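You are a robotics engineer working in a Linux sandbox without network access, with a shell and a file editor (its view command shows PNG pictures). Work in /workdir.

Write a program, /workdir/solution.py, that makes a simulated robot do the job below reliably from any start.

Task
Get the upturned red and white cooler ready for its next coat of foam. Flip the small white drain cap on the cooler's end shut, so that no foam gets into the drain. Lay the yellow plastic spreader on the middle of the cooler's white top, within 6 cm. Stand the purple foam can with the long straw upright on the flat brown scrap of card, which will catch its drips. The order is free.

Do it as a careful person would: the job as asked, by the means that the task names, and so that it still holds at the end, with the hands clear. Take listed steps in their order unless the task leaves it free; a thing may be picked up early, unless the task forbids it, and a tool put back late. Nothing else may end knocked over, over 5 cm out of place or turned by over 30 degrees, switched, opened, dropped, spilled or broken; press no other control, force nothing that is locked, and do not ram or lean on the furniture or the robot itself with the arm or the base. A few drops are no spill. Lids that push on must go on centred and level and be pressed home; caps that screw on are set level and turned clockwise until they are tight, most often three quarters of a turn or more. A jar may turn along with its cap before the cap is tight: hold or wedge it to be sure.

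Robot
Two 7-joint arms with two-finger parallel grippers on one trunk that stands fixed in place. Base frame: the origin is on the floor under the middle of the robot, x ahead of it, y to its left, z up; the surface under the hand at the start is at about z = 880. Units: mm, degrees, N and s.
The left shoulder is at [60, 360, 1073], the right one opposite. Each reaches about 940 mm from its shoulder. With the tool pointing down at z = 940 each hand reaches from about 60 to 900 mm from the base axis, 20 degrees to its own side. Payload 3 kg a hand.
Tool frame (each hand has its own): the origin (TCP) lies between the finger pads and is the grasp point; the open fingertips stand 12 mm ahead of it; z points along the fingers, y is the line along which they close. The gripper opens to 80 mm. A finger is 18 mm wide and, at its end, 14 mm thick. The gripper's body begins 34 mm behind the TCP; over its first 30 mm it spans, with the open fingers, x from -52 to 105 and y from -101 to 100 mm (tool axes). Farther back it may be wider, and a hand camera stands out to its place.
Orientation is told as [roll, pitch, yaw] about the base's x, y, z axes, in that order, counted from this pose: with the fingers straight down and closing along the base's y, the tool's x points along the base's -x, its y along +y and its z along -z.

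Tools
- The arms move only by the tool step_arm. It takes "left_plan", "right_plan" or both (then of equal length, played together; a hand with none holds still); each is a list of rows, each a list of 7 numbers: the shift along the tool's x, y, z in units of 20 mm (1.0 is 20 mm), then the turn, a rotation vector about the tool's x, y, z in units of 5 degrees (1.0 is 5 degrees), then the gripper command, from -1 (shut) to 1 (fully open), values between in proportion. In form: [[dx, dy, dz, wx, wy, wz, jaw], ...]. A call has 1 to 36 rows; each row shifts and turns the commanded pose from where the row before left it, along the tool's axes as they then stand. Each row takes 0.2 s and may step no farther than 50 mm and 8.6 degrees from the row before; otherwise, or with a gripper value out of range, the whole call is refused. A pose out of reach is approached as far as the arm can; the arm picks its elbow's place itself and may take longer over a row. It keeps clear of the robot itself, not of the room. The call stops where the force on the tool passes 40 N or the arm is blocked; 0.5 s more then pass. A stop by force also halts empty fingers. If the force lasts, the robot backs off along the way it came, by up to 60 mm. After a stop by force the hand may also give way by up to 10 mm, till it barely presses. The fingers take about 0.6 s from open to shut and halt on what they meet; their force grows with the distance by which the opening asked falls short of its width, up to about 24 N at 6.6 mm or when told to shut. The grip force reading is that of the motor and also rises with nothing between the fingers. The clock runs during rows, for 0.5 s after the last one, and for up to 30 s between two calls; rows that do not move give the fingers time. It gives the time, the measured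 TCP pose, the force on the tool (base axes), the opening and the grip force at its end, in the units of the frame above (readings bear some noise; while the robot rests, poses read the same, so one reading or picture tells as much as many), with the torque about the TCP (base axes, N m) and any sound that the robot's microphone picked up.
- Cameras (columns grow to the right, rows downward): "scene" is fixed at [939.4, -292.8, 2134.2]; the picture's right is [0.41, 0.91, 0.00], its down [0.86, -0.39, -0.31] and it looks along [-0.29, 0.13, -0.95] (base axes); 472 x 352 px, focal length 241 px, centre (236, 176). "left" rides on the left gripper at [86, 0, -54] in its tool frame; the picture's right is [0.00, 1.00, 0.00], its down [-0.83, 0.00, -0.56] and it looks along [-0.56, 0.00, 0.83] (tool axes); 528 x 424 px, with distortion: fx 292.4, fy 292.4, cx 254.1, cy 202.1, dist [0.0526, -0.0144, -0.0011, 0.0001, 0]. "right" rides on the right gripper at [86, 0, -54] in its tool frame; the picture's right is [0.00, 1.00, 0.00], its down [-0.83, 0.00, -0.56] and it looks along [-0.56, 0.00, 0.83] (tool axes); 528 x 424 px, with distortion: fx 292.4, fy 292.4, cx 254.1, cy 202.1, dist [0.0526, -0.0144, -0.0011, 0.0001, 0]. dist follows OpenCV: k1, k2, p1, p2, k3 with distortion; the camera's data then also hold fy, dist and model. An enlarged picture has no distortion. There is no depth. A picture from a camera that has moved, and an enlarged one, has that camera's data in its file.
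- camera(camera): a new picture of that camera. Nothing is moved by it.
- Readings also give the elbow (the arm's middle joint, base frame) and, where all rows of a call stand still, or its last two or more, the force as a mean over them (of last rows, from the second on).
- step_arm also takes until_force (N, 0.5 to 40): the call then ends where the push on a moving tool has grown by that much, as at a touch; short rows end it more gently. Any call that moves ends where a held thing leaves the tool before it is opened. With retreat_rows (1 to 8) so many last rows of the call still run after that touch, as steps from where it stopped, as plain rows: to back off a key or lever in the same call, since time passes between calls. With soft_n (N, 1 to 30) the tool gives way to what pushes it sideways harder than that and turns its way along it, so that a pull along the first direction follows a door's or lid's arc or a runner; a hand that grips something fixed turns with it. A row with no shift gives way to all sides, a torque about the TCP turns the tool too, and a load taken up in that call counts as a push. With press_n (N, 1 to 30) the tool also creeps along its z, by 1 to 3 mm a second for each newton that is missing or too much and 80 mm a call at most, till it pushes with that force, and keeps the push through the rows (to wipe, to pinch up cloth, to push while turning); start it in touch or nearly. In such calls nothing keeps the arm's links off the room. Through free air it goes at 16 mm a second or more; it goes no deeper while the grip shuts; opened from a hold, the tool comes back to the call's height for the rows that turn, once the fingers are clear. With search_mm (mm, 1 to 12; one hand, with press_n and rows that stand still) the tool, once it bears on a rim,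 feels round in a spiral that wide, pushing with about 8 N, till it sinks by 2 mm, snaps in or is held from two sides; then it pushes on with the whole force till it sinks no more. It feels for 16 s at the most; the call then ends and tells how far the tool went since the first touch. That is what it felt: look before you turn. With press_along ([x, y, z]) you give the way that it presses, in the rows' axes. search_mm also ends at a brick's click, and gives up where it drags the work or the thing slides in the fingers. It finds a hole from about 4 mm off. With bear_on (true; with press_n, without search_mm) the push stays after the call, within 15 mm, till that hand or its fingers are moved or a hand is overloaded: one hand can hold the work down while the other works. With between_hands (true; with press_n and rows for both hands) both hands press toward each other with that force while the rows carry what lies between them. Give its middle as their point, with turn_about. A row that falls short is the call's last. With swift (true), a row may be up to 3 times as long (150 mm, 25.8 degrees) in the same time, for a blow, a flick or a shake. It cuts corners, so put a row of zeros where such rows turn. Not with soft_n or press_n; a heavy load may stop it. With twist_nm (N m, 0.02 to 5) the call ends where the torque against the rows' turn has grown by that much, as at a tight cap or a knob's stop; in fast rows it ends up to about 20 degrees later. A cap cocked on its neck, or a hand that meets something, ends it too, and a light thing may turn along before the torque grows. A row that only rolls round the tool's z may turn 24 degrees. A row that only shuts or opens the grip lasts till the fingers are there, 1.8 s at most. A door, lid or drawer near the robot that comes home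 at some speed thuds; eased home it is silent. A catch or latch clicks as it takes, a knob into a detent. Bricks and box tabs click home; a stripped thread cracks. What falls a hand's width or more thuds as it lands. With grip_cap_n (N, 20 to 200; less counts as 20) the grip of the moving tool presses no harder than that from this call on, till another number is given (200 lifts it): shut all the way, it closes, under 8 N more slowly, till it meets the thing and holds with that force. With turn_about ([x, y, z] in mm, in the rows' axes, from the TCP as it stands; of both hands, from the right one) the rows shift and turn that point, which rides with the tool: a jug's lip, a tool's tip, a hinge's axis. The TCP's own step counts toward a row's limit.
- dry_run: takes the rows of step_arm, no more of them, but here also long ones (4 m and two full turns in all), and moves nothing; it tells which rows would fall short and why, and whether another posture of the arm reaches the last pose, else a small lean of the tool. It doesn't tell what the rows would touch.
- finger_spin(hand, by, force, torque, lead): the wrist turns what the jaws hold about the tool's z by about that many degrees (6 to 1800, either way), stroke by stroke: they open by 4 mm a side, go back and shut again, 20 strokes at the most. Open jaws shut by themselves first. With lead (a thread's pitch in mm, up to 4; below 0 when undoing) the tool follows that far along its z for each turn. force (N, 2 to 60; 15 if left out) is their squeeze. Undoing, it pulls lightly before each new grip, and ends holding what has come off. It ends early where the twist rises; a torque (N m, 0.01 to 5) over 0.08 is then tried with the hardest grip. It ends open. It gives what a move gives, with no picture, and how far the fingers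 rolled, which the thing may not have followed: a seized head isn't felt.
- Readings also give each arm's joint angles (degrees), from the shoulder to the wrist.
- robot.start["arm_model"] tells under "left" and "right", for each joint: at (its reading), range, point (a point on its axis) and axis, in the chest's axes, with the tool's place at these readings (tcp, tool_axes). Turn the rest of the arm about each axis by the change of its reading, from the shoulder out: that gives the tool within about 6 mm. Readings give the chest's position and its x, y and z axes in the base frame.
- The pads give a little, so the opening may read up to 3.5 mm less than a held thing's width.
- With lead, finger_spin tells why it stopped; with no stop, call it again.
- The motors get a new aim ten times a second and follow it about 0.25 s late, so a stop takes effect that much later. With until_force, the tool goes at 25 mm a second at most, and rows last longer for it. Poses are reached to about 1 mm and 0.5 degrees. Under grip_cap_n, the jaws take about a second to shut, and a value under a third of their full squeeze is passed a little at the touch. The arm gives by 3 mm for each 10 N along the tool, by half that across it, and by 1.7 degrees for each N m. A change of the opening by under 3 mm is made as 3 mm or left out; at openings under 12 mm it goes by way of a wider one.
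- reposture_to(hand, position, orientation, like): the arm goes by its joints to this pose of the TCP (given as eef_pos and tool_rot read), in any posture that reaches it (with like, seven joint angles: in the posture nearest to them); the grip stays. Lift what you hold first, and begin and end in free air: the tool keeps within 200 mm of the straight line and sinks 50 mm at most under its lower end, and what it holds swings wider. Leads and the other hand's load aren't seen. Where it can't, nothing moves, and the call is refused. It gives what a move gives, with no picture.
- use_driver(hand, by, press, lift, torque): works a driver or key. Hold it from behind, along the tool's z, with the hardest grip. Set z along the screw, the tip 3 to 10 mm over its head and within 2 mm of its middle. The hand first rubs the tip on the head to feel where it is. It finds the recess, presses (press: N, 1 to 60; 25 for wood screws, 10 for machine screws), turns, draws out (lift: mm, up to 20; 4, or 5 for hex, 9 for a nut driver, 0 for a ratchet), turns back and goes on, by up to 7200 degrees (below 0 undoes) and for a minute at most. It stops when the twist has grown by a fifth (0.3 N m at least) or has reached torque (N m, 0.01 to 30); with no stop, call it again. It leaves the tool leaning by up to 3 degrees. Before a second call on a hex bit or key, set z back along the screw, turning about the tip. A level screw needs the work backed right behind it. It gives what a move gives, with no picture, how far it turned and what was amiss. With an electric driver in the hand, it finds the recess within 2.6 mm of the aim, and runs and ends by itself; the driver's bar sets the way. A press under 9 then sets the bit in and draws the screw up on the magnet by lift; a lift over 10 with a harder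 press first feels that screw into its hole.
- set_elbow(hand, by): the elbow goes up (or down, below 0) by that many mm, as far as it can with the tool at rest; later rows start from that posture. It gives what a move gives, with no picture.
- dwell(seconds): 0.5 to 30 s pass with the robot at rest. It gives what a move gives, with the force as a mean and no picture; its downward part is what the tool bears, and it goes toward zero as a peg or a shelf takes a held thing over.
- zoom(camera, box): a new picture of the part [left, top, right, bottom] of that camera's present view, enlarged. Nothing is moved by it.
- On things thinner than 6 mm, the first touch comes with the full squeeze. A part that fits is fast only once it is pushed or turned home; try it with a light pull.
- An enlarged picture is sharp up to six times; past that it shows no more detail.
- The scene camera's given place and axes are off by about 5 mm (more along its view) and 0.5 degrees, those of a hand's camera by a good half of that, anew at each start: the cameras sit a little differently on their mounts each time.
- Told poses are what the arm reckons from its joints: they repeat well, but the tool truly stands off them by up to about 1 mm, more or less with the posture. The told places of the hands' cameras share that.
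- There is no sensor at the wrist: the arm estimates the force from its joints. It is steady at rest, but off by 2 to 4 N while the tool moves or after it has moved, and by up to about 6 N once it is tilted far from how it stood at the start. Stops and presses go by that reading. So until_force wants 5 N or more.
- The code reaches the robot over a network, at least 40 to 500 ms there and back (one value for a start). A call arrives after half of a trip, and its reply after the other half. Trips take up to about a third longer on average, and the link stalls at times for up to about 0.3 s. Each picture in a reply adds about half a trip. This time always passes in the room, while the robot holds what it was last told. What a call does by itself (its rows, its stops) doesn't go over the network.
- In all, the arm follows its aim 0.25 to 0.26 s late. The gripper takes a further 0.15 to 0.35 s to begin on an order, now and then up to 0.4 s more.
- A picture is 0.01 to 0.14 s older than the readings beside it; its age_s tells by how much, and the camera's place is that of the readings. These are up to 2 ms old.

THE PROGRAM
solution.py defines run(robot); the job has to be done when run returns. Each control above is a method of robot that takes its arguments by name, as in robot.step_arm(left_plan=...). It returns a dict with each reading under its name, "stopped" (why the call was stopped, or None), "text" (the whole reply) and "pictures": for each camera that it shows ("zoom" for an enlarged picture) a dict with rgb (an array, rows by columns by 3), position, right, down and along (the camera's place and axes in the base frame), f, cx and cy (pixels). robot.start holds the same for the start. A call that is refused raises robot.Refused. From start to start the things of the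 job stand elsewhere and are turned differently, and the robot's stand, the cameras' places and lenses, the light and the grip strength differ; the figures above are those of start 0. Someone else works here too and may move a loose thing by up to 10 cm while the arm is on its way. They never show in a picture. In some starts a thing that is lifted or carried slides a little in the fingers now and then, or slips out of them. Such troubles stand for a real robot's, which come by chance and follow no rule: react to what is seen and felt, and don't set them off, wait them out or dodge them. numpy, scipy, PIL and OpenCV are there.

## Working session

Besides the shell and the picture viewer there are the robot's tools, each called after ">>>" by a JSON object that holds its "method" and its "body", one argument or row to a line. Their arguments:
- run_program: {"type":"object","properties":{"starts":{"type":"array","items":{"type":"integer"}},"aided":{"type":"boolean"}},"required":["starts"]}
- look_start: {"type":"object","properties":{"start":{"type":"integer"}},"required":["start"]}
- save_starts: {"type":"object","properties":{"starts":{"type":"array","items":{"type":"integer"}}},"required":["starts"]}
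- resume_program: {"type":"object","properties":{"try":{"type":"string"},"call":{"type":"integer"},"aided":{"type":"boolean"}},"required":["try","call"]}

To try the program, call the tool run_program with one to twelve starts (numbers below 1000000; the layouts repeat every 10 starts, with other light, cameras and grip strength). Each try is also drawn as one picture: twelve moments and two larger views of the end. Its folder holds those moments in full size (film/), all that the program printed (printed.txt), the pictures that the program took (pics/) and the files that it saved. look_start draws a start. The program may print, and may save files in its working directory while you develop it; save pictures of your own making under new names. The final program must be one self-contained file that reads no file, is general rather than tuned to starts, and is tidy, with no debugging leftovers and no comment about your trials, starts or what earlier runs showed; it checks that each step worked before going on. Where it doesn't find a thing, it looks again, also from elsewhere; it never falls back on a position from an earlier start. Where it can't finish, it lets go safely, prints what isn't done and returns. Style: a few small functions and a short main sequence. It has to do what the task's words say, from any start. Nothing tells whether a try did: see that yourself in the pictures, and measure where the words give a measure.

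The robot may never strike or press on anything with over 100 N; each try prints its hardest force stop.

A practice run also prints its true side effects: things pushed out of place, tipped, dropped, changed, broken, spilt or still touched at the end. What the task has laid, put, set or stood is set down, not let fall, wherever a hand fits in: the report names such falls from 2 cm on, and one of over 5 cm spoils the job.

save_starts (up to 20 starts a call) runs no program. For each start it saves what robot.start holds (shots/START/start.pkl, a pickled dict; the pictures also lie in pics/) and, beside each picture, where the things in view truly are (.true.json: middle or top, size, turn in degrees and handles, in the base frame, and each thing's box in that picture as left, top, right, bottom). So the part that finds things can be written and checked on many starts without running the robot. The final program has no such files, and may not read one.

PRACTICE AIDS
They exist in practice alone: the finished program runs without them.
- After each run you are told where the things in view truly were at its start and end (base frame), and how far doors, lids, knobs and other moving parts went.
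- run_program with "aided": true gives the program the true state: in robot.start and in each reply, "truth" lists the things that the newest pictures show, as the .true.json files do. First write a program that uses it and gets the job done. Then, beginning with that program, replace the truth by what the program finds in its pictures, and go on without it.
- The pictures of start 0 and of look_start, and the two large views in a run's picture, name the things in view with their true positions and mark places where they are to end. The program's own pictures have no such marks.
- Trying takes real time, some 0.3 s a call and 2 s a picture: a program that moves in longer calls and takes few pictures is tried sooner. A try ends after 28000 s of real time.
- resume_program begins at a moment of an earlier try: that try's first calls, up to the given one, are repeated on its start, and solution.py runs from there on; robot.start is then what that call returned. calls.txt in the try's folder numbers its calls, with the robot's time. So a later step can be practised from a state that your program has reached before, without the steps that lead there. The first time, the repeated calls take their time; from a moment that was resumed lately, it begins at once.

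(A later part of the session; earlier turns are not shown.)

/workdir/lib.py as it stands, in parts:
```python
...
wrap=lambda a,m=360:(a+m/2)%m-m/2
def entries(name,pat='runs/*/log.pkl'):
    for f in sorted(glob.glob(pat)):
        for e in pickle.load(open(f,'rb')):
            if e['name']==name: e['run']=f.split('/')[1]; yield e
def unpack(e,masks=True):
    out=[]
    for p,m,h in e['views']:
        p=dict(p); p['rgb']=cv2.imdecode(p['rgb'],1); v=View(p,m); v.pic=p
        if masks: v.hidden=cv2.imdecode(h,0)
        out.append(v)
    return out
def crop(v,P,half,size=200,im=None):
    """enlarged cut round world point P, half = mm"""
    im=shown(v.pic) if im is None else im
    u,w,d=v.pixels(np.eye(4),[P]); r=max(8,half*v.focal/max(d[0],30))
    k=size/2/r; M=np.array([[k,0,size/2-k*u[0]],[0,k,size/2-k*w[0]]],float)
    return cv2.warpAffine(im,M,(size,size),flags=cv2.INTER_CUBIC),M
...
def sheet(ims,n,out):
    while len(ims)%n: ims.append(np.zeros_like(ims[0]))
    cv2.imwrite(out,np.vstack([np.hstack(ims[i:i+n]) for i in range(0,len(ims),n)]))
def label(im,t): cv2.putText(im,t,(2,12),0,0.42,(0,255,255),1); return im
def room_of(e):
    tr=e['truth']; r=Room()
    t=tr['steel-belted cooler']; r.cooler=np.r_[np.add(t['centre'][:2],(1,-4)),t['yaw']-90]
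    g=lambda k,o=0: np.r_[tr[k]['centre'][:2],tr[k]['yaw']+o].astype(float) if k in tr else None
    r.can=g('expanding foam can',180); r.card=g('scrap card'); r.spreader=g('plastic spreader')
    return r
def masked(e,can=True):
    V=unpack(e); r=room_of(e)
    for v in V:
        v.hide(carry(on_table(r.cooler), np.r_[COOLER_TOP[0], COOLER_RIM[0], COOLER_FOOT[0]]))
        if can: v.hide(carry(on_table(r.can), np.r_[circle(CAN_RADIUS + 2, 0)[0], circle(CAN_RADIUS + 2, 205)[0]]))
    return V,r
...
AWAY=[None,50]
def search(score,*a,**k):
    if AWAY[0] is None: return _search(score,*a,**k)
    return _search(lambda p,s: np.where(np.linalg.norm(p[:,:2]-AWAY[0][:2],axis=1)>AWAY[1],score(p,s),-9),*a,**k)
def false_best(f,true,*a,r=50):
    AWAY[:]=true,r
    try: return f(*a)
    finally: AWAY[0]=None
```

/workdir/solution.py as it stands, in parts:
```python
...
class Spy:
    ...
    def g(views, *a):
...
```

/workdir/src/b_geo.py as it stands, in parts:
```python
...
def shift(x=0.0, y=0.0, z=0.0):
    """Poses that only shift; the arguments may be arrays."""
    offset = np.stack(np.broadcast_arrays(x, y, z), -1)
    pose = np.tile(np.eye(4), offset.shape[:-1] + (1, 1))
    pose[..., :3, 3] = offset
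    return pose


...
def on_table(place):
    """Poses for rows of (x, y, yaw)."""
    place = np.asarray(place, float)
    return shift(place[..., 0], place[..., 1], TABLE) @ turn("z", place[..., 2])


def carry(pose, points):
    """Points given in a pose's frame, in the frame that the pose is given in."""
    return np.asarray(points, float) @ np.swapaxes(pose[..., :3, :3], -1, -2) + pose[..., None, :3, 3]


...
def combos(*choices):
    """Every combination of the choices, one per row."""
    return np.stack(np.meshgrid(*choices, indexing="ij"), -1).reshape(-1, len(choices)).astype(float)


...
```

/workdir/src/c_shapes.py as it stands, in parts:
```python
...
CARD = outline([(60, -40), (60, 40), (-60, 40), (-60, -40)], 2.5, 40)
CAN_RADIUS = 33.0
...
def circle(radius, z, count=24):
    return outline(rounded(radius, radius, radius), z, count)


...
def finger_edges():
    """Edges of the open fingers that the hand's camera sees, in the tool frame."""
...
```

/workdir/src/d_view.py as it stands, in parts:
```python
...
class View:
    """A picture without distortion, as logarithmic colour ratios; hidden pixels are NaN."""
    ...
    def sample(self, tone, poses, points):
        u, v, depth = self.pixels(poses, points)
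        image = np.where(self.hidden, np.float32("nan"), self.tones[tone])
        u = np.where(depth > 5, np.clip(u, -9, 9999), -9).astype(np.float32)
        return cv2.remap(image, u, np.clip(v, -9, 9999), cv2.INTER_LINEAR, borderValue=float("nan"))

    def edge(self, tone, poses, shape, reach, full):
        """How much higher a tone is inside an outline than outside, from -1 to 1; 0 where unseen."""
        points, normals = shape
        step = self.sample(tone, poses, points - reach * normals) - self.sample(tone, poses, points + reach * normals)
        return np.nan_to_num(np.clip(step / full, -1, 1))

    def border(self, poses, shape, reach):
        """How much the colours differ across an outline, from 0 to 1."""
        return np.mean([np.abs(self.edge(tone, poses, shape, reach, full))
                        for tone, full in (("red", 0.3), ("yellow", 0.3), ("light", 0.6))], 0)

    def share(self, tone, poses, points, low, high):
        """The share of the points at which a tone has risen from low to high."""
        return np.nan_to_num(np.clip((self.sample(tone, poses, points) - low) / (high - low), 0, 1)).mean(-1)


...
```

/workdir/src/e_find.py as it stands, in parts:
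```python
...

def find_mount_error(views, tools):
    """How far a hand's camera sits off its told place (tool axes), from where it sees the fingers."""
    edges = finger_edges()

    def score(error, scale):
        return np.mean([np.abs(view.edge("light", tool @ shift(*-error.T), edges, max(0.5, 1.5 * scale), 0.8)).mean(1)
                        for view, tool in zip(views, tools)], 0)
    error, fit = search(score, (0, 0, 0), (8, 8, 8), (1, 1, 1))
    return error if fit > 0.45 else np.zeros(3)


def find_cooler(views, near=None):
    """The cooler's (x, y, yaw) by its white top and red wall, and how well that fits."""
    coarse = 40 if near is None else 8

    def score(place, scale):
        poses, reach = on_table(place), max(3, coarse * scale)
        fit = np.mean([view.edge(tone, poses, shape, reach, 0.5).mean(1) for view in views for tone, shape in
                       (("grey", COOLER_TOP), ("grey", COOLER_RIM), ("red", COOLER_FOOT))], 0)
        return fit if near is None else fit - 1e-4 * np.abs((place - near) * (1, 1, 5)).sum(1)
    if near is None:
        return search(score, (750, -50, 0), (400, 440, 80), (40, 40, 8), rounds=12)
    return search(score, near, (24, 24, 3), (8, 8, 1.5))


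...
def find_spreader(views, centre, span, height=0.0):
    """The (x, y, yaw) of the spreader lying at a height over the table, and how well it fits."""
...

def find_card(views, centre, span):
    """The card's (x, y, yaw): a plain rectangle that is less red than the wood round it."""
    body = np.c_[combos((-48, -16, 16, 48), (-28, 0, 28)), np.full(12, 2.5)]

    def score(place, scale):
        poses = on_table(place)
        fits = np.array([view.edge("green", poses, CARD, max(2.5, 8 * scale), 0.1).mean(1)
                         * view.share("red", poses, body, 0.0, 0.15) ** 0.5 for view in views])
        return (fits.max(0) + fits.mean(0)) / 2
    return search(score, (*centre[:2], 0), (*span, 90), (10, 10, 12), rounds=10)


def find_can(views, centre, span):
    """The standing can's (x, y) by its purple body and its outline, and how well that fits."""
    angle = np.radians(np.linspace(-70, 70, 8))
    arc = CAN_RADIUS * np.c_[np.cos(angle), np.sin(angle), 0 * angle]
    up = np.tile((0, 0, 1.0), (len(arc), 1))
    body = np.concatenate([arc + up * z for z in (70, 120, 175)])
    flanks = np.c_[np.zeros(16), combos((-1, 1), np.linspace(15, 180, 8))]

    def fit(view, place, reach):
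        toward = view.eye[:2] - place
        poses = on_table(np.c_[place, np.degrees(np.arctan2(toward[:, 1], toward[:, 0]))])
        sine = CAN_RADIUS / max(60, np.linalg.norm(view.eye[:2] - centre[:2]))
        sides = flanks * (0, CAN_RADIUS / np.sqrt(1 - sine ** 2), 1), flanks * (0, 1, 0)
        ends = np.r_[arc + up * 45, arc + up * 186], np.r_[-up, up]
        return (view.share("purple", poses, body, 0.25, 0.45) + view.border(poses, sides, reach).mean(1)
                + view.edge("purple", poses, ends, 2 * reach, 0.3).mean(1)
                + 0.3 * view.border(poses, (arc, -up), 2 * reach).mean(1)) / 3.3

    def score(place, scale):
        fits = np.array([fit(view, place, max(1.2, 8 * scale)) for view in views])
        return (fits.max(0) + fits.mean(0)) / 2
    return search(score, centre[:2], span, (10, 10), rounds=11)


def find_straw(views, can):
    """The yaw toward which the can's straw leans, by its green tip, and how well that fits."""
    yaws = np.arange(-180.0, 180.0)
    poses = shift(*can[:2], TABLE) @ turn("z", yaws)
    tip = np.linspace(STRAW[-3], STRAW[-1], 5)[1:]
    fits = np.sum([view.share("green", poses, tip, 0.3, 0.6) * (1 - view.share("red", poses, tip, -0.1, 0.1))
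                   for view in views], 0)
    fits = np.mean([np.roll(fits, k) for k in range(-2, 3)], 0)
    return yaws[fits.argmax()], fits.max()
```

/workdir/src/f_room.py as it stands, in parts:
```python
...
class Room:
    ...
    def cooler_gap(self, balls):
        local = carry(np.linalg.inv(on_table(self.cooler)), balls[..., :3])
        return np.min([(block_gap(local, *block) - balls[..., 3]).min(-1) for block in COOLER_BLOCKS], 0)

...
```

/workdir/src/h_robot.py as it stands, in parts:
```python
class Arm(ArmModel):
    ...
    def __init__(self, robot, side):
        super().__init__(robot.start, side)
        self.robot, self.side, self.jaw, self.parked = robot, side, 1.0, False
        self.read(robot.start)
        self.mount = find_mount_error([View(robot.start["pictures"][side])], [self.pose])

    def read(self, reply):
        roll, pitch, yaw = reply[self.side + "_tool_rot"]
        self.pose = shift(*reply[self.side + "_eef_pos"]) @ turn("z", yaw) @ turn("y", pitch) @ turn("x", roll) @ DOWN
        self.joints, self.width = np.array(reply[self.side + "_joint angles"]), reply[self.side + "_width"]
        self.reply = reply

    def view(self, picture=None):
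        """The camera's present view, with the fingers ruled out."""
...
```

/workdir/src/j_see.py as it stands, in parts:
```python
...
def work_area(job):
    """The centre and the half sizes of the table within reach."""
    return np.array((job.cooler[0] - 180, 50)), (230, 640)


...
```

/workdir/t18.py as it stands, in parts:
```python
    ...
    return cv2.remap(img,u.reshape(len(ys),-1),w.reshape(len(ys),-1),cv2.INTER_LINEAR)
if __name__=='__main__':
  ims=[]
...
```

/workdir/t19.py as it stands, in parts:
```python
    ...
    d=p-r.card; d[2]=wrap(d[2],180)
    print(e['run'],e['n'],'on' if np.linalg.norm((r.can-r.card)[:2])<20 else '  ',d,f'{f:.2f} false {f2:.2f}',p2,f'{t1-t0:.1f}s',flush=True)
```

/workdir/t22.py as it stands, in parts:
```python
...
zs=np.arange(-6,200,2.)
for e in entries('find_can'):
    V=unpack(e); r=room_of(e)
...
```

```bash
cd /workdir && cat > t20.py <<'E'
from lib import *
def find_can2(views, centre, span):
    ring, dome = circle(34.5, 189.5), np.r_[circle(27, 200, 12)[0]]
    arc = circle(CAN_RADIUS, 0)[0]; arc = arc[arc[:, 0] > 12]
    up = np.tile((0, 0, 1.0), (len(arc), 1))
    body = np.concatenate([arc + up * z for z in (52, 100, 140, 178)])
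    flanks = np.c_[np.zeros(16), combos((-1, 1), np.linspace(15, 180, 8))]

    def fit(view, place, reach):
        toward = view.eye[:2] - place
        poses = on_table(np.c_[place, np.degrees(np.arctan2(toward[:, 1], toward[:, 0]))])
        sine = CAN_RADIUS / max(60, np.linalg.norm(view.eye[:2] - centre[:2]))
        sides = flanks * (0, CAN_RADIUS / np.sqrt(1 - sine ** 2), 1), flanks * (0, 1, 0)
        parts = (-view.edge("red", poses, ring, reach, 0.2).mean(1),
                 view.edge("red", poses, (arc + up * 187, up), 1.5 * reach, 0.25).mean(1),
                 view.edge("red", poses, (arc + up * 43, -up), 2 * reach, 0.2).mean(1),
                 view.border(poses, sides, reach).mean(1) * 1.5,
                 view.share("purple", poses, body, 0.15, 0.4))
        if DBG: print(np.round(parts,2).T[0]*10, view.share("red", poses, dome, 0.3, 0.2))
        return np.mean(parts, 0) * view.share("red", poses, dome, 0.3, 0.2) * view.share("red", poses, body, 0.0, 0.3)

    def score(place, scale):
        fits = np.array([fit(view, place, max(2, 8 * scale)) for view in views])
        return (fits.max(0) + fits.mean(0)) / 2
    return search(score, centre[:2], span, (10, 10), rounds=11)
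DBG=False
if __name__=='__main__':
  for e in entries('find_can','runs/009*[0-6]/log.pkl'):
    V=unpack(e); r=room_of(e); t0=time.time()
    p,f=find_can2(V,*e['args']); t1=time.time(); p2,f2=false_best(find_can2,r.can,V,*e['args'],r=40)
    each=[find_can2([v],r.can,(10,10)) for v in V]
    print(e['run'][-3:],e['n'],[(round(np.linalg.norm(v.eye[:2]-r.can[:2])),round(v.eye[2]-880)) for v in V[:1]],p-r.can[:2],f'{f:.2f} false {f2:.2f}',(p2-r.can[:2]).round(),[f'{q-r.can[:2]} {g:.2f}' for q,g in each],flush=True)
E
OMP_NUM_THREADS=1 python t20.py
```

```text
100 5 [(393, 405)] [-0.9 -2.9] 0.61 false 0.26 [  19. -269.] ['[0.1 0.8] 0.54', '[-0.9 -3.4] 0.65']
100 55 [(350, 402)] [-0.8 -2.8] 0.60 false 0.27 [  20. -264.] ['[-1.7 -1.2] 0.55', '[-0.1 -4.2] 0.64']
100 61 [(139, 508)] [-0.9 -2.8] 0.56 false 0.19 [-94. 101.] ['[-1.3 -1.7] 0.34', '[-0.3 -3.5] 0.64']
100 64 [(187, 233)] [-1.  -1.7] 0.59 false 0.22 [ 25. -43.] ['[-0.3 -0.1] 0.57', '[-0.4 -2.8] 0.62']
100 67 [(108, 232)] [-1.3 -1.9] 0.56 false 0.26 [101. -45.] ['[-0.2  0.4] 0.53', '[-1.1 -3. ] 0.61']
100 77 [(318, 403)] [-2.2 -2.5] 0.57 false 0.30 [ -4. 240.] ['[-1.1 -1.5] 0.57', '[-2.  -3.7] 0.58']
100 83 [(131, 508)] [-2.1 -2.7] 0.49 false 0.11 [29. 36.] ['[-2.2  0.1] 0.28', '[-1.9 -4.1] 0.58']
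100 86 [(178, 232)] [ 0.5 -2. ] 0.53 false 0.24 [34. 55.] ['[-1.4  0. ] 0.50', '[ 0.7 -2.2] 0.57']
100 89 [(107, 233)] [-0.3 -0.9] 0.44 false 0.21 [94. 82.] ['[-0.4 -0.9] 0.46', '[ 0.6 -1.9] 0.40']
100 101 [(326, 403)] [-0.3 -4.6] 0.52 false 0.30 [ 134. -139.] ['[-0.5  2.7] 0.54', '[ 0. -5.] 0.63']
101 5 [(300, 407)] [-0.7  1. ] 0.58 false 0.33 [ 124. -269.] ['[-0.7  0.8] 0.59', '[-0.5  1.3] 0.54']
101 53 [(322, 401)] [-0.8  1.1] 0.59 false 0.32 [ 124. -266.] ['[-0.9  1. ] 0.60', '[-0.9  1.1] 0.55']
101 60 [(104, 505)] [-0.8  1. ] 0.50 false 0.25 [-14. 108.] ['[-1.7 -0.9] 0.39', '[-0.9  1.4] 0.56']
101 63 [(152, 234)] [-0.6  1.1] 0.55 false 0.29 [ 89. -47.] ['[0.7 1.3] 0.56', '[-0.9  1.3] 0.56']
101 66 [(100, 234)] [0.2 1.1] 0.54 false 0.30 [127. -38.] ['[0.2 1.1] 0.55', '[-0.7  1.1] 0.55']
101 77 [(323, 397)] [ 1.8 -0.3] 0.58 false 0.27 [  29. -286.] ['[ 2.5 -0.3] 0.60', '[ 1.  -1.4] 0.55']
102 5 [(311, 410)] [1.6 1.3] 0.69 false 0.36 [ 119. -315.] ['[1.  0.7] 0.74', '[0.9 2.3] 0.57']
102 68 [(343, 403)] [ 1.1 -1.1] 0.61 false 0.35 [ 118. -312.] ['[-3.  -1.9] 0.66', '[0.7 2.2] 0.58']
102 73 [(118, 514)] [1.5 1.1] 0.49 false 0.22 [-21.  70.] ['[-0.6 -1.1] 0.44', '[0.9 3. ] 0.57']
102 76 [(170, 238)] [0.7 1.8] 0.59 false 0.26 [103. -14.] ['[-3.2 -0.6] 0.61', '[0.7 3.8] 0.59']
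102 79 [(110, 237)] [0.6 1.1] 0.60 false 0.25 [139. -21.] ['[0.4 1. ] 0.63', '[0.6 2.6] 0.57']
102 90 [(336, 406)] [0.5 2.4] 0.54 false 0.28 [ 119. -167.] ['[0.6 2.7] 0.55', '[ 0.5 -0.3] 0.56']
103 5 [(330, 404)] [1.3 0.2] 0.66 false 0.35 [ 143. -207.] ['[0.9 0. ] 0.56', '[1.2 0.3] 0.69']
103 57 [(371, 427)] [ 1.2 -0.2] 0.59 false 0.33 [ 143. -207.] ['[-3.4 -2.3] 0.51', '[0.9 0.9] 0.69']
103 62 [(112, 509)] [1.2 0.6] 0.57 false 0.24 [ -6. 128.] ['[-1.1 -1.5] 0.31', '[1.1 0.8] 0.70']
103 65 [(161, 235)] [0.7 0.8] 0.66 false 0.24 [ 97. -25.] ['[-2.1 -1.1] 0.54', '[0.5 1.3] 0.72']
103 68 [(107, 233)] [0.5 0.5] 0.62 false 0.26 [132. -27.] ['[-0.7 -0.7] 0.50', '[0.5 1.7] 0.70']
103 79 [(345, 403)] [1.8 2.4] 0.52 false 0.30 [106. -24.] ['[1.2 4.3] 0.52', '[1.9 1.3] 0.53']
104 5 [(347, 400)] [-0.6  1.8] 0.54 false 0.27 [  71. -336.] ['[-1.   1.8] 0.56', '[-0.3  1.1] 0.49']
104 51 [(343, 376)] [-0.5  0.5] 0.56 false 0.25 [  73. -336.] ['[-1.2  0.1] 0.59', '[-0.6  1.1] 0.49']
104 58 [(112, 512)] [-0.1  0.7] 0.43 false 0.25 [-48.  58.] ['[ 1.  -1.2] 0.34', '[-0.8  1.3] 0.47']
104 61 [(163, 237)] [1.  0.8] 0.54 false 0.23 [ 95. -29.] ['[2.5 1.8] 0.58', '[-0.4  1.1] 0.50']
104 64 [(107, 236)] [-0.7  0.1] 0.52 false 0.25 [134. -26.] ['[-0.7 -0.1] 0.55', '[-0.5  1.1] 0.44']
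104 75 [(349, 392)] [4.2 4.3] 0.49 false 0.28 [  69. -102.] ['[4.3 4.4] 0.57', '[ 1.2 -3.1] 0.42']
105 5 [(377, 418)] [ 1.4 -2.5] 0.55 false 0.29 [-174.   28.] ['[-3.9 -2.2] 0.61', '[ 2.8 -3.7] 0.61']
105 52 [(336, 398)] [ 1.9 -2.2] 0.54 false 0.28 [-160.   21.] ['[-2.4  2.4] 0.58', '[ 2.6 -2.9] 0.60']
105 57 [(90, 509)] [ 2.4 -2. ] 0.49 false 0.24 [-43.  67.] ['[1.3 0. ] 0.32', '[ 2.6 -2.8] 0.59']
105 60 [(139, 234)] [-0.8 -0.3] 0.55 false 0.21 [118.   3.] ['[-0.6  1.2] 0.60', '[ 2.7 -2.9] 0.61']
105 63 [(109, 234)] [-0.5  0.4] 0.56 false 0.24 [33. 35.] ['[-0.5  0.4] 0.60', '[ 2.6 -2.9] 0.60']
105 74 [(346, 399)] [ 3.9 -6.6] 0.54 false 0.29 [  77. -140.] ['[ 0.9 -1.3] 0.43', '[ 3.9 -6.6] 0.66']
106 5 [(344, 409)] [-1.2  1.8] 0.59 false 0.27 [ 101. -290.] ['[-3.3 -0.3] 0.65', '[-2.4  3.1] 0.53']
106 50 [(335, 406)] [-1.1  1.6] 0.55 false 0.29 [ 124. -247.] ['[-3.4 -1.2] 0.60', '[-2.4  3.1] 0.52']
106 57 [(93, 516)] [-0.5  1.2] 0.43 false 0.24 [-18.  86.] ['[ 1.1 -1.3] 0.39', '[-2.3  3.2] 0.53']
106 60 [(147, 240)] [-0.5 -1. ] 0.54 false 0.24 [124. -19.] ['[-0.6 -1.1] 0.59', '[-2.4  3.1] 0.54']
106 63 [(113, 239)] [ 1.  -0.3] 0.61 false 0.23 [146. -12.] ['[ 1.1 -0.4] 0.67', '[-2.4  3.1] 0.54']
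106 74 [(350, 408)] [-0.5  1.8] 0.62 false 0.28 [ 135. -113.] ['[-1.3  0.9] 0.63', '[-0.6  2.6] 0.59']
```

```bash
cd /workdir && python - <<'E'
s=open('t20.py').read()
s=s.replace('''return np.mean(parts, 0) * view.share("red", poses, dome, 0.3, 0.2) * view.share("red", poses, body, 0.0, 0.3)''','''return np.mean(np.sqrt(np.maximum(parts, 0)), 0) ** 2 * view.share("red", poses, dome, 0.3, 0.2)''')
s=s[:s.index("if __name__")]+'''
if __name__=='__main__':
  R=[]
  for e in entries('find_can'):
    V=unpack(e); r=room_of(e); t0=time.time()
    p,f=find_can2(V,*e['args']); t1=time.time(); p2,f2=false_best(find_can2,r.can,V,*e['args'],r=40)
    inside=r.cooler_gap(np.array([[*p2,900,33]]))
    R.append((np.linalg.norm(p-r.can[:2]),f,f2,inside,e['n']))
    if f<0.45 or f2>0.27 or R[-1][0]>5:
      DBG=True; print(e['run'],e['n'],p-r.can[:2],f'{f:.2f} false {f2:.2f} gap {inside:.0f}',flush=True); DBG=False
  R=np.array(R); np.set_printoptions(precision=2); print(np.percentile(R,[0,5,50,95,100],axis=0))
'''
open('t20.py','w').write(s)
E
OMP_NUM_THREADS=1 python t20.py
```

```text
008_start3 5 [-2.  -2.5] 0.64 false 0.27 gap -78
009_start101 66 [-0.6  0.8] 0.58 false 0.27 gap 65
009_start102 5 [1.5 1.2] 0.70 false 0.28 gap -80
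009_start103 5 [1.3 0.2] 0.67 false 0.28 gap -83
009_start103 57 [ 1.  -0.2] 0.61 false 0.27 gap -83
009_start104 58 [0.  0.4] 0.44 false 0.19 gap 259
009_start104 61 [-1.3 -0.7] 0.54 false 0.28 gap 224
009_start104 75 [4.1 4.3] 0.52 false 0.21 gap -67
009_start105 74 [ 3.9 -6.4] 0.57 false 0.23 gap -106
009_start108 73 [-1.3  4.9] 0.56 false 0.16 gap 235
009_start108 76 [-0.7  6.6] 0.76 false 0.26 gap 116
009_start108 79 [-1.6  4.9] 0.68 false 0.25 gap 128
[[   0.22    0.44    0.1  -115.41    5.  ]
 [   0.73    0.5     0.15  -82.99    5.  ]
 [   1.97    0.6     0.22  191.33   63.  ]
 [   5.09    0.7     0.27  321.03   89.  ]
 [   7.54    0.76    0.28  359.05  101.  ]]
```

```bash
cd /workdir && python - <<'E'
import re
s=open('src/e_find.py').read()
a=s.index('def find_card('); b=s.index('def find_straw(')
s=s[:a]+'''def find_card(views, centre, span):
    """The card's (x, y, yaw): a plain rectangle that is lighter and less red than the wood round it."""
    body = np.c_[combos((-48, -24, 0, 24, 48), (-28, 0, 28)), np.full(15, 2.5)]

    def fit(view, poses, reach):
        edges = np.minimum(view.step("light", poses, CARD, reach, 0.12), -view.step("red", poses, CARD, reach, 0.06))
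        red = np.ma.masked_invalid(view.sample("red", poses, body))
        plain = np.clip(1.5 - red.std(1).filled(1) / 0.04, 0, 1) * (np.abs(red.mean(1).filled(0) - 0.29) < 0.15)
        return np.nan_to_num(np.maximum(edges, 0) - 0.3).mean(1) * plain

    def score(place, scale):
        return agreed([fit(view, on_table(place), max(3, 8 * scale)) for view in views])
    return search(score, (*centre[:2], 0), (*span, 90), (10, 10, 12), rounds=10)


def find_can(views, centre, span):
    """The standing can's (x, y) by its steel top, purple body, pale foot and flanks, and how well that fits."""
    rim, dome, arc = circle(34.5, 189.5), circle(27, 200, 12)[0], circle(CAN_RADIUS, 0)[0]
    arc = arc[arc[:, 0] > 12]
    up = np.tile((0, 0, 1.0), (len(arc), 1))
    body = np.concatenate([arc + up * z for z in (52, 100, 140, 178)])
    flanks = np.c_[np.zeros(16), combos((-1, 1), np.linspace(15, 180, 8))]

    def fit(view, place, reach):
        toward = view.eye[:2] - place
        poses = on_table(np.c_[place, np.degrees(np.arctan2(toward[:, 1], toward[:, 0]))])
        sine = CAN_RADIUS / max(60, np.linalg.norm(view.eye[:2] - centre[:2]))
        sides = flanks * (0, CAN_RADIUS / np.sqrt(1 - sine ** 2), 1), flanks * (0, 1, 0)
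        parts = (-view.edge("red", poses, rim, reach, 0.2),
                 view.edge("red", poses, (arc + up * 187, up), 1.5 * reach, 0.25),
                 view.edge("red", poses, (arc + up * 43, -up), 2 * reach, 0.2),
                 1.5 * view.border(poses, sides, reach), view.share("purple", poses, body, 0.15, 0.4))
        return np.mean(np.sqrt(np.maximum(parts, 0)), 0) ** 2 * view.share("red", poses, dome, 0.3, 0.2)

    def score(place, scale):
        return agreed([fit(view, place, max(2, 8 * scale)) for view in views])
    return search(score, centre[:2], span, (10, 10), rounds=11)


'''+s[b:]
s=s.replace('np.abs(view.edge("light", tool @ shift(*-error.T), edges, max(0.5, 1.5 * scale), 0.8)).mean(1)','np.nan_to_num(np.abs(view.step("light", tool @ shift(*-error.T), edges, max(0.5, 1.5 * scale), 0.8))).mean(1)')
s=re.sub(r'(view\.edge\([^\n]*?\))\.mean\(1\)',r'\1',s)
open('src/e_find.py','w').write(s)
s=open('src/d_view.py').read()
a=s.index('    def edge('); b=s.index('    def share(')
s=s[:a]+'''    def step(self, tone, poses, shape, reach, full):
        """How much higher a tone is inside an outline than outside at each of its points, from -1 to 1."""
        points, normals = shape
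        inside, outside = (self.sample(tone, poses, points + side * reach * normals) for side in (-1, 1))
        return np.clip((inside - outside) / full, -1, 1)

    def edge(self, tone, poses, shape, reach, full):
        """The mean step along an outline; what is unseen counts as none."""
        return np.nan_to_num(self.step(tone, poses, shape, reach, full)).mean(-1)

    def border(self, poses, shape, reach, tones=(("red", 0.3), ("yellow", 0.3), ("light", 0.6))):
        """How much the tones differ across an outline, either way, from 0 to 1."""
        steps = [self.step(tone, poses, shape, reach, full) for tone, full in tones]
        return np.nan_to_num(np.abs(steps)).mean((0, -1))

'''+s[b:]
s=s.replace('''def search(''','''def agreed(fits):
    """One fit from those in several views, of which some may not show the thing."""
    return (np.max(fits, 0) + np.mean(fits, 0)) / 2


def search(''')
open('src/d_view.py','w').write(s)
s=open('src/e_find.py').read()
a=s.index('def find_mount_error('); b=s.index('def find_cooler(')
s=s[:a]+'''def find_mount_error(view, tool):
    """How far a hand's camera sits off its told place (tool axes), from where it sees the fingers."""
    edges = finger_edges()

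    def score(error, scale):
        return view.border(tool @ shift(*-error.T), edges, max(0.5, 1.5 * scale), [("light", 0.8)])
    error, fit = search(score, (0, 0, 0), (8, 8, 8), (1, 1, 1))
    return error if fit > 0.45 else np.zeros(3)


'''+s[b:]
open('src/e_find.py','w').write(s)
s=open('src/h_robot.py').read()
s=s.replace('find_mount_error([View(robot.start["pictures"][side])], [self.pose])','find_mount_error(View(robot.start["pictures"][side]), self.pose)')
open('src/h_robot.py','w').write(s)
E
grep -n "edge(" src/e_find.py
cat > t19.py <<'E'
from lib import *
R=[]
for name in ('find_card','find_can'):
  for e in entries(name):
    if name=='find_can' and e['n']>12: continue
    V,r=masked(e); t0=time.time()
    p,f=find_card(V,*work_area(r)); t1=time.time(); p2,f2=false_best(find_card,r.card,V,*work_area(r))
    d=p-r.card; d[2]=wrap(d[2],180)
    print(e['run'][-3:],e['n'],'on' if np.linalg.norm((r.can-r.card)[:2])<20 else '  ',d,f'{f:.2f} false {f2:.2f}',p2,flush=True)
E
OMP_NUM_THREADS=1 python t19.py > f1.txt &
cat > t23.py <<'E'
from lib import *
for e in entries('find_spreader'):
    V=unpack(e); r=room_of(e); z=e['truth']['plastic spreader']['centre'][2]; h=e['args'][2] if len(e['args'])>2 else 0
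    if abs(z-880-h)>30: print(e['run'][-3:],e['n'],'other height',f"{e['out'][1]:.2f}"); continue
    each=[find_spreader([v],r.spreader,(28,28),h) for v in V]
    D=lambda p:np.r_[(p-r.spreader)[:2],wrap((p-r.spreader)[2])].round()
    print(e['run'][-3:],e['n'],h,round(V[0].eye[2]-880),D(e['out'][0]),f"{e['out'][1]:.2f}",[f'{D(q)} {g:.2f}' for q,g in each],flush=True)
E
OMP_NUM_THREADS=1 python t23.py > f2.txt; wait; cat f1.txt f2.txt
```

```text
19:        fit = np.mean([view.edge(tone, poses, shape, reach, 0.5) for view in views for tone, shape in
34:        return np.mean([0.3 * view.edge("yellow", spouts, flange, 1.5 * reach, 0.12)
35:                        - 0.5 * view.edge("light", spouts, bore, 1.3 * reach, 0.6)
36:                        + 1.5 * view.edge("grey", caps, cap, 1.5 * reach, 0.4) for view in views], 0)
48:        return np.max([view.edge("green", poses, SPREADER, max(1.5, 10 * scale), 0.4)
82:        parts = (-view.edge("red", poses, rim, reach, 0.2),
83:                 view.edge("red", poses, (arc + up * 187, up), 1.5 * reach, 0.25),
84:                 view.edge("red", poses, (arc + up * 43, -up), 2 * reach, 0.2),
rt0 74    [ 2.9 -2.7  0.2] 0.66 false 0.24 [647.2  21.5 -77.1]
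rt0 96 on [ 2.3 -4.  -1.8] 0.37 false 0.18 [ 703.7 -101.7  -75.7]
rt3 58    [ 1.3 -2.7  0.2] 0.54 false 0.17 [826.3 278.4  10.1]
rt3 81 on [-1.1 -1.8  0.8] 0.25 false 0.23 [360.  299.6  88.3]
100 57    [ 0.6 -2.5 -0.8] 0.60 false 0.24 [659.1  44.2  17.3]
100 79    [-0.5 -2.  -0.5] 0.61 false 0.22 [658.9  44.3  16.6]
100 103 on [ 1.  -6.1  0.4] 0.21 false 0.16 [776.2  86.5   6.9]
101 55    [ 2.8 -1.9  0.2] 0.58 false 0.18 [776.3 120.4   9.5]
101 79 on [ 0.6 -2.1 -1.6] 0.39 false 0.22 [541.5  26.5 -76.7]
102 70    [ 4.1 -3.7 -0.5] 0.38 false 0.18 [752.7  36.6  12.4]
102 92 on [ 2.5  1.  -0.7] 0.35 false 0.13 [839.4  24.4 -61.3]
103 59    [ 3.6 -1.8 -0.5] 0.58 false 0.15 [721.5 228.4 -74.9]
103 81 on [2.5 0.3 0.1] 0.29 false 0.28 [358.3 302.4  91.9]
104 53    [ 1.5 -2.3 -1.2] 0.61 false 0.24 [591.4 -30.3 -75.4]
104 77 on [ 4.  -0.8  0.7] 0.30 false 0.16 [698.5  15.7  90.5]
105 54    [ 0.3  0.2 -0.6] 0.49 false 0.22 [463.7  42.6   4.3]
105 76 on [ 5.9 -5.5 -0.5] 0.31 false 0.16 [550.  131.3 -75.1]
106 52    [-1.7  0.2 -1.6] 0.63 false 0.20 [728.1 179.7   9.7]
106 76 on [0.3 1.8 0.6] 0.24 false 0.23 [255.7 261.5  89. ]
107 53    [ 1.6 -2.2 -0.9] 0.60 false 0.26 [548.5 131.9 -81.8]
107 75 on [ 1.4 -2.6 -1.9] 0.42 false 0.20 [586.4 164.8  13.9]
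108 67    [-1.6  2.1  0.1] 0.50 false 0.18 [710.6  22.6 -79.8]
108 91 on [0.2 2.7 1. ] 0.35 false 0.24 [589.  -20.7 -76.5]
109 56    [ 0.4 -0.1 -1.7] 0.67 false 0.23 [555.9 158.3  16.2]
109 77 on [ 0.1 -1.  -1.3] 0.39 false 0.18 [772.9 228.9  16.2]
rt0 5    [ 4.2 -1.2 -0.2] 0.63 false 0.24 [645.2  20.  -75.5]
rt3 5    [1.6 1.3 1.5] 0.55 false 0.19 [659.4  32.5 -76.5]
100 5    [ 0.7 -1.1 -1.2] 0.57 false 0.21 [647.9  25.1 -83. ]
101 5    [ 2.9 -2.1  0.1] 0.56 false 0.18 [406.5 265.4 -91.6]
102 5    [ 4.5  0.3 -0.1] 0.58 false 0.20 [458.9 343.9 -88.2]
103 5    [5.9 0.9 0.7] 0.58 false 0.19 [652.7  61.5 -74.2]
104 5    [ 3.2 -0.4 -0.9] 0.55 false 0.24 [591.2 -27.9 -76.2]
105 5    [-0.8 -0.7 -0.7] 0.44 false 0.24 [449.3  60.  -75.4]
106 5    [-0.5  0.9 -0.5] 0.63 false 0.21 [729.3 179.1   8.3]
107 5    [ 0.9 -1.5 -0.5] 0.65 false 0.26 [549.3 128.5 -80.6]
108 5    [1.7 0.8 0.1] 0.65 false 0.19 [607.7   6.8 -76.9]
109 5    [-0.2  0.1 -0.7] 0.69 false 0.17 [548.7  95.7 -73.8]
rt0 26 other height 0.24
rt0 29 0 457 [-1. 11. -2.] 0.27 ['[-51. -51.  36.] 0.00', '[-1. 11. -2.] 0.27', '[-8. -0.  0.] 0.20']
rt0 35 0 425 [ -70.   38. -118.] 0.22 ['[-1.  2. -1.] 0.19']
rt0 37 0 194 [-1. -0. -0.] 0.86 ['[-1. -0. -0.] 0.86']
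rt0 39 0 75 [ 1. -3.  0.] 0.59 ['[ 1. -3.  0.] 0.59']
rt0 48 other height 0.20
rt0 51 0 421 [ 5.  1. -2.] 0.24 ['[-0.  2.  0.] 0.19', '[ 5.  2. -2.] 0.24', '[-21. -11.  -1.] 0.22']
rt0 53 0 482 [0. 2. 0.] 0.65 ['[0. 2. 0.] 0.65']
rt0 55 0 252 [-0. -1.  0.] 0.91 ['[-0. -1.  0.] 0.91']
rt0 57 0 131 [ 1. -4.  0.] 0.64 ['[ 1. -4.  0.] 0.64']
rt0 68 314.0 1254 [-0. -2. -0.] 1.00 ['[-17.   1.   1.] 0.20', '[-0. -2. -0.] 1.00', '[ 6. -9. -4.] 0.12']
rt3 29 other height 0.06
rt3 32 0 454 [-8.  9. -1.] 0.35 ['[ -51.  -51. -158.] 0.00', '[-8.  9. -1.] 0.35', '[ 1.  6. -1.] 0.30']
rt3 37 0 476 [-3.  1.  1.] 0.55 ['[-3.  1.  1.] 0.55']
rt3 39 0 245 [-1.  1. -0.] 0.92 ['[-1.  1. -0.] 0.92']
rt3 41 0 125 [-1. -1. -0.] 1.00 ['[-1. -1. -0.] 1.00']
rt3 52 314.0 1298 [-3. -1.  0.] 0.90 ['[-7.  5. -1.] 0.25', '[-3. -2.  0.] 0.90', '[-10.   2.   4.] 0.19']
100 27 other height 0.06
100 30 0 451 [-1.  4. -3.] 0.30 ['[ 2. 47. 81.] 0.00', '[-1.  4. -3.] 0.30', '[-3. 11.  1.] 0.22']
100 35 0 477 [ 1.  1. -1.] 0.72 ['[ 1.  1. -1.] 0.72']
100 37 0 248 [ 0.  0. -1.] 0.92 ['[ 0.  0. -1.] 0.92']
100 39 0 128 [-1. -1. -0.] 0.60 ['[-1. -1. -0.] 0.60']
100 41 0 127 [-0. -1.  0.] 0.76 ['[-0. -1.  0.] 0.76']
100 51 314.0 1304 [-1. -1. -0.] 1.00 ['[ 5. 10. -0.] 0.12', '[-1. -1. -0.] 1.00', '[  4. -10.  -3.] 0.13']
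101 27 other height 0.07
101 30 0 444 [-1. -3. -0.] 0.44 ['[-1. -3. -0.] 0.44', '[-5. -6. -0.] 0.29', '[-40.   6. 159.] 0.01']
101 35 0 404 [ 19.  69. -82.] 0.15 ['[24. 34. 32.] 0.03']
101 37 0 175 [-2. -0. -1.] 0.60 ['[-2. -0. -1.] 0.60']
101 39 0 55 [-1. -2.  0.] 0.86 ['[-1. -2.  0.] 0.86']
101 49 314.0 1308 [ 8. -9. -0.] 0.68 ['[ 8. -9. -1.] 0.68', '[-1.  0. -1.] 0.80', '[-2. -2.  2.] 0.13']
102 27 other height 0.21
102 30 0 456 [15.  3. -1.] 0.35 ['[ 41.  35. 109.] 0.01', '[-4. 15. -3.] 0.20', '[15.  2. -2.] 0.35']
102 36 0 485 [-2.  3. -0.] 0.71 ['[-2.  3. -0.] 0.71']
102 38 0 254 [ 0.  1. -0.] 0.96 ['[ 0.  1. -0.] 0.96']
102 40 0 135 [  27.   -9. -164.] 0.15 ['[-6. -2.  6.] 0.18']
102 45 other height 0.20
102 48 0 480 [-1.  4. -1.] 0.76 ['[-3.  1.  2.] 0.77', '[-0. 12. -1.] 0.20', '[30. -2.  1.] 0.47']
102 50 0 488 [-2.  3. -1.] 0.72 ['[-2.  3. -1.] 0.72']
102 52 0 258 [ 1.  2. -1.] 0.96 ['[ 1.  2. -1.] 0.96']
102 54 0 137 [ 5. -1.  0.] 0.62 ['[ 5. -1.  0.] 0.62']
102 64 314.0 1266 [-0.  0.  1.] 1.00 ['[13. -2.  0.] 0.18', '[-0.  0.  0.] 1.00', '[-6. 13. -2.] 0.01']
103 31 other height 0.03
103 34 0 449 [-0. 10.  1.] 0.39 ['[ -51.  -51. -158.] 0.00', '[-1. 11.  1.] 0.39', '[10. -5.  0.] 0.29']
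103 39 0 474 [-3.  2.  2.] 0.53 ['[-3.  2.  2.] 0.53']
103 41 0 245 [-1.  2. -0.] 0.85 ['[-1.  2. -0.] 0.85']
103 43 0 124 [-1.  1.  1.] 0.99 ['[-1.  1.  1.] 0.99']
103 53 314.0 1246 [-3. -2. -0.] 1.00 ['[ -10.   33. -174.] 0.00', '[-3. -1. -1.] 1.00', '[-0.  2.  4.] 0.23']
104 27 other height 0.05
104 30 0 453 [-1.  1. -0.] 0.80 ['[-1.  1. -0.] 0.80', '[-2.  7. -0.] 0.31', '[-1. 14.  0.] 0.23']
104 32 0 484 [ 3. -1.  1.] 0.59 ['[ 3. -1.  1.] 0.59']
104 34 0 253 [1. 2. 1.] 0.88 ['[1. 2. 1.] 0.88']
104 36 0 133 [1. 2. 0.] 0.75 ['[1. 2. 0.] 0.75']
104 46 314.0 1322 [0. 0. 0.] 1.00 ['[ 3.  7. -0.] 0.09', '[0. 0. 0.] 1.00', '[2. 5. 0.] 0.09']
105 27 other height 0.17
105 30 0 450 [-1.  1.  2.] 0.69 ['[-1.  1.  2.] 0.69', '[ 2. -0.  0.] 0.38', '[-4. -3.  1.] 0.19']
105 33 0 482 [-2.  0.  1.] 0.39 ['[-2.  0.  1.] 0.39']
105 35 0 253 [-1.  1. -1.] 0.76 ['[-1.  1. -1.] 0.76']
105 37 0 133 [-5.  5. -0.] 0.25 ['[-5.  5. -0.] 0.25']
105 39 0 132 [-2.  1. -0.] 0.99 ['[-2.  1. -0.] 0.99']
105 49 314.0 1263 [-2. -1. -0.] 0.97 ['[ 1. -4. -0.] 0.66', '[-2. -1. -0.] 0.97', '[ 12. -22.   1.] 0.12']
106 26 other height 0.23
106 29 0 458 [-8.  3.  1.] 0.35 ['[ 12.  14. 171.] 0.02', '[-1. 13.  4.] 0.29', '[-8.  3.  1.] 0.35']
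106 31 0 477 [-5.  2.  0.] 0.63 ['[-5.  2.  0.] 0.63']
106 33 0 247 [-2.  1.  0.] 0.64 ['[-2.  1.  0.] 0.64']
106 35 0 128 [-2.  1.  0.] 0.71 ['[-2.  1.  0.] 0.71']
106 45 314.0 1317 [-1. -2. -0.] 1.00 ['[ 35. -40. 177.] 0.08', '[-1. -2. -0.] 1.00', '[-10.  15.   0.] 0.24']
107 26 other height 0.06
107 29 0 446 [1. 4. 3.] 0.26 ['[-51. -51.  88.] -0.00', '[1. 4. 3.] 0.27', '[  21.  -14. -167.] 0.00']
107 33 0 465 [ 2.  1. -1.] 0.74 ['[ 2.  1. -1.] 0.74']
107 35 0 234 [ 0. -0. -1.] 0.95 ['[ 0. -0. -1.] 0.95']
107 37 0 115 [-1. -1. -0.] 0.96 ['[-1. -1. -0.] 0.96']
107 47 314.0 1328 [ 2. -1.  0.] 0.99 ['[-14.  -8.   0.] 0.16', '[ 2. -1.  0.] 0.99', '[  8. -13.  -3.] 0.15']
108 27 other height 0.04
108 30 0 455 [-19.   5.   3.] 0.29 ['[-19.  -2. 153.] 0.23', '[-7. 20.  3.] 0.30', '[-19.   5.   3.] 0.29']
108 32 0 469 [-3.  0.  0.] 0.73 ['[-3.  0.  0.] 0.73']
108 34 0 239 [1. 2. 2.] 0.86 ['[1. 2. 2.] 0.86']
108 36 0 120 [ -0. -12. -12.] 0.17 ['[ -0. -12. -12.] 0.17']
108 41 other height 0.04
108 44 0 465 [-2. -6.  1.] 0.70 ['[-2. -6.  1.] 0.70', '[-2. 15. -4.] 0.17', '[-18.   9.  -1.] 0.31']
108 46 0 427 [ 85. -17. 177.] 0.08 ['[  31.   -3. -155.] 0.05']
108 48 0 197 [  37.    0. -172.] 0.36 ['[  38.    0. -173.] 0.36']
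108 50 0 77 [ 7.  0. -0.] 0.84 ['[ 7.  0. -0.] 0.84']
108 61 314.0 1331 [ 0. -0. -1.] 0.88 ['[ -7. -25.  25.] 0.00', '[ 1. -0. -1.] 0.88', '[-7. 22. -2.] 0.11']
109 27 other height 0.06
109 30 0 447 [-7.  5. -3.] 0.38 ['[   4.   38. -169.] 0.09', '[-7.  5. -3.] 0.38', '[-9. -2.  1.] 0.32']
109 34 0 466 [-0.  4. -3.] 0.53 ['[-0.  4. -3.] 0.53']
109 36 0 236 [ 1.  2. -0.] 0.79 ['[ 1.  2. -0.] 0.79']
109 38 0 116 [-0.  6.  1.] 0.45 ['[ 0. 11. -0.] 0.39']
109 40 0 116 [-1.  2. -0.] 1.00 ['[-1.  2. -0.] 1.00']
109 50 314.0 1337 [-3.  1.  0.] 1.00 ['[-4.  3. -0.] 0.15', '[-3.  0.  1.] 1.00', '[-13.  11.   6.] 0.17']
```

```bash
cd /workdir && python - <<'E'
s=open('src/e_find.py').read()
s=s.replace('''        return np.nan_to_num(np.maximum(edges, 0) - 0.3).mean(1) * plain
''','''        return np.nan_to_num(np.maximum(edges, 0) - 0.3).mean(1) * plain * np.minimum(red.count(1) / 6, 1)
''')
open('src/e_find.py','w').write(s)
E
OMP_NUM_THREADS=1 python t19.py > f1.txt &
cat > t24.py <<'E'
from lib import *
ims=[]
for e in entries('find_drain'):
    t=e['truth']['drain cap']; V=unpack(e); near=e['args'][0]; out=e['out']
    true=shift(*(t['pivot']-near[:3,3]))@near
    print(e['run'][-3:],e['n'],'true',t['now'],'got',round(out[1],1),f'{out[2]:.2f}','err',(np.linalg.inv(true)@out[0])[:3,3],'prior err',(np.linalg.inv(true)@near)[:3,3],[round(np.linalg.norm(v.eye-true[:3,3])) for v in V])
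    for v in V:
        im,M=crop(v,carry(true,[(0,-5,0)])[0],45,200)
        ims.append(label(im,f"{e['run'][-3:]} {e['n']} {t['now']:.0f} {out[1]:.0f}"))
sheet(ims,8,'view/g.png')
E
python t24.py; wait; awk '{print $1,$2,$3,$(NF-5),$(NF-4),$(NF-3),$(NF-2),$(NF-1),$NF}' f1.txt | head -0; grep -o "[0-9.]* false [0-9.]*" f1.txt | tr '\n' ';'
```

```text
rt0 10 true 132.0 got 126.5 0.52 err [-3.7 -0.3  4.6] prior err [0.4 1.  0.1] [190, 200]
rt0 23 true -0.0 got 63.1 0.54 err [ 8.  12.4 -6.1] prior err [-1.2 -0.7 -0.3] [190, 208]
rt3 12 true 132.0 got 121.5 0.69 err [-2.3  0.2  0.1] prior err [0.4 1.  0.1] [199, 201]
rt3 26 true -0.0 got 2.4 0.49 err [ 1.  -1.5  2.1] prior err [-1.2 -0.7 -0.3] [189, 207]
100 10 true 132.0 got 123.3 0.53 err [-4.1  2.2  2.8] prior err [0.4 1.  0.1] [186, 198]
100 24 true -0.0 got 78.5 0.51 err [ 6.5 13.  -6.1] prior err [-2.4 -1.4 -0.6] [188, 204]
101 10 true 132.0 got 125.7 0.59 err [-3.6  0.5  3.8] prior err [0.4 1.  0.1] [179, 195]
101 24 true -0.0 got 0.9 0.54 err [-0.7 -0.2  3.2] prior err [-1.2 -0.7 -0.3] [185, 197]
102 10 true 132.0 got 144.8 0.54 err [-9.   1.7  4.1] prior err [0.4 1.  0.1] [191, 205]
102 24 true -0.0 got 74.1 0.54 err [ 6.8 12.9 -6.8] prior err [-1.2 -0.7 -0.3] [194, 209]
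103 12 true 132.0 got 130.6 0.68 err [ 0.8 -0.5  0.8] prior err [0.4 1.  0.1] [188, 203]
103 28 true -0.0 got -0.1 0.49 err [-0.5 -1.2  3. ] prior err [-0.  0.  0.] [189, 203]
104 10 true 132.0 got 131.9 0.60 err [-0.4 -0.4  3. ] prior err [0.4 1.  0.1] [188, 199]
104 24 true -0.0 got 7.4 0.53 err [ 3.6 -1.3  2. ] prior err [-1.2 -0.7 -0.3] [190, 206]
105 10 true 132.0 got 138.7 0.54 err [-7.9  3.1  3.6] prior err [0.7 2.  0.2] [188, 203]
105 24 true -0.0 got -2.0 0.49 err [-1.1 -0.6  2.5] prior err [-0.3 -1.  -0.1] [189, 204]
106 10 true 132.0 got -4.5 0.56 err [-13.3   1.9   5.3] prior err [0.4 1.  0.1] [194, 207]
106 23 true -0.0 got 63.2 0.47 err [ 5.4 13.9 -6.7] prior err [-1.2 -0.7 -0.3] [197, 211]
107 10 true 132.0 got 138.3 0.54 err [-11.7   0.2   4.7] prior err [0.4 1.  0.1] [182, 191]
107 23 true -0.0 got 93.7 0.56 err [ 3.3 12.9  0.5] prior err [-1.2 -0.7 -0.3] [183, 198]
108 10 true 132.0 got 147.2 0.59 err [-10.2   2.4   4.9] prior err [0.7 2.  0.2] [189, 202]
108 24 true -0.0 got 0.3 0.50 err [-1.1  0.3  1.6] prior err [-1.2 -0.7 -0.3] [192, 208]
109 11 true 132.0 got 129.0 0.55 err [-2.4  1.4  1.4] prior err [0.4 1.  0.1] [187, 187]
109 24 true -0.0 got -0.8 0.49 err [-1.   0.7  2.3] prior err [-1.2 -0.7 -0.3] [186, 200]
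0.66 false 0.20;0.35 false 0.21;0.53 false 0.14;0.23 false 0.23;0.60 false 0.14;0.61 false 0.10;0.16 false 0.14;0.57 false 0.15;0.33 false 0.11;0.36 false 0.11;0.29 false 0.12;0.57 false 0.17;0.28 false 0.28;0.61 false 0.13;0.29 false 0.12;0.49 false 0.15;0.21 false 0.12;0.63 false 0.17;0.23 false 0.23;0.60 false 0.13;0.40 false 0.15;0.50 false 0.12;0.33 false 0.14;0.67 false 0.18;0.35 false 0.23;0.63 false 0.14;0.55 false 0.16;0.57 false 0.20;0.54 false 0.14;0.55 false 0.20;0.57 false 0.16;0.55 false 0.16;0.44 false 0.24;0.63 false 0.17;0.65 false 0.20;0.65 false 0.22;0.69 false 0.13;
```

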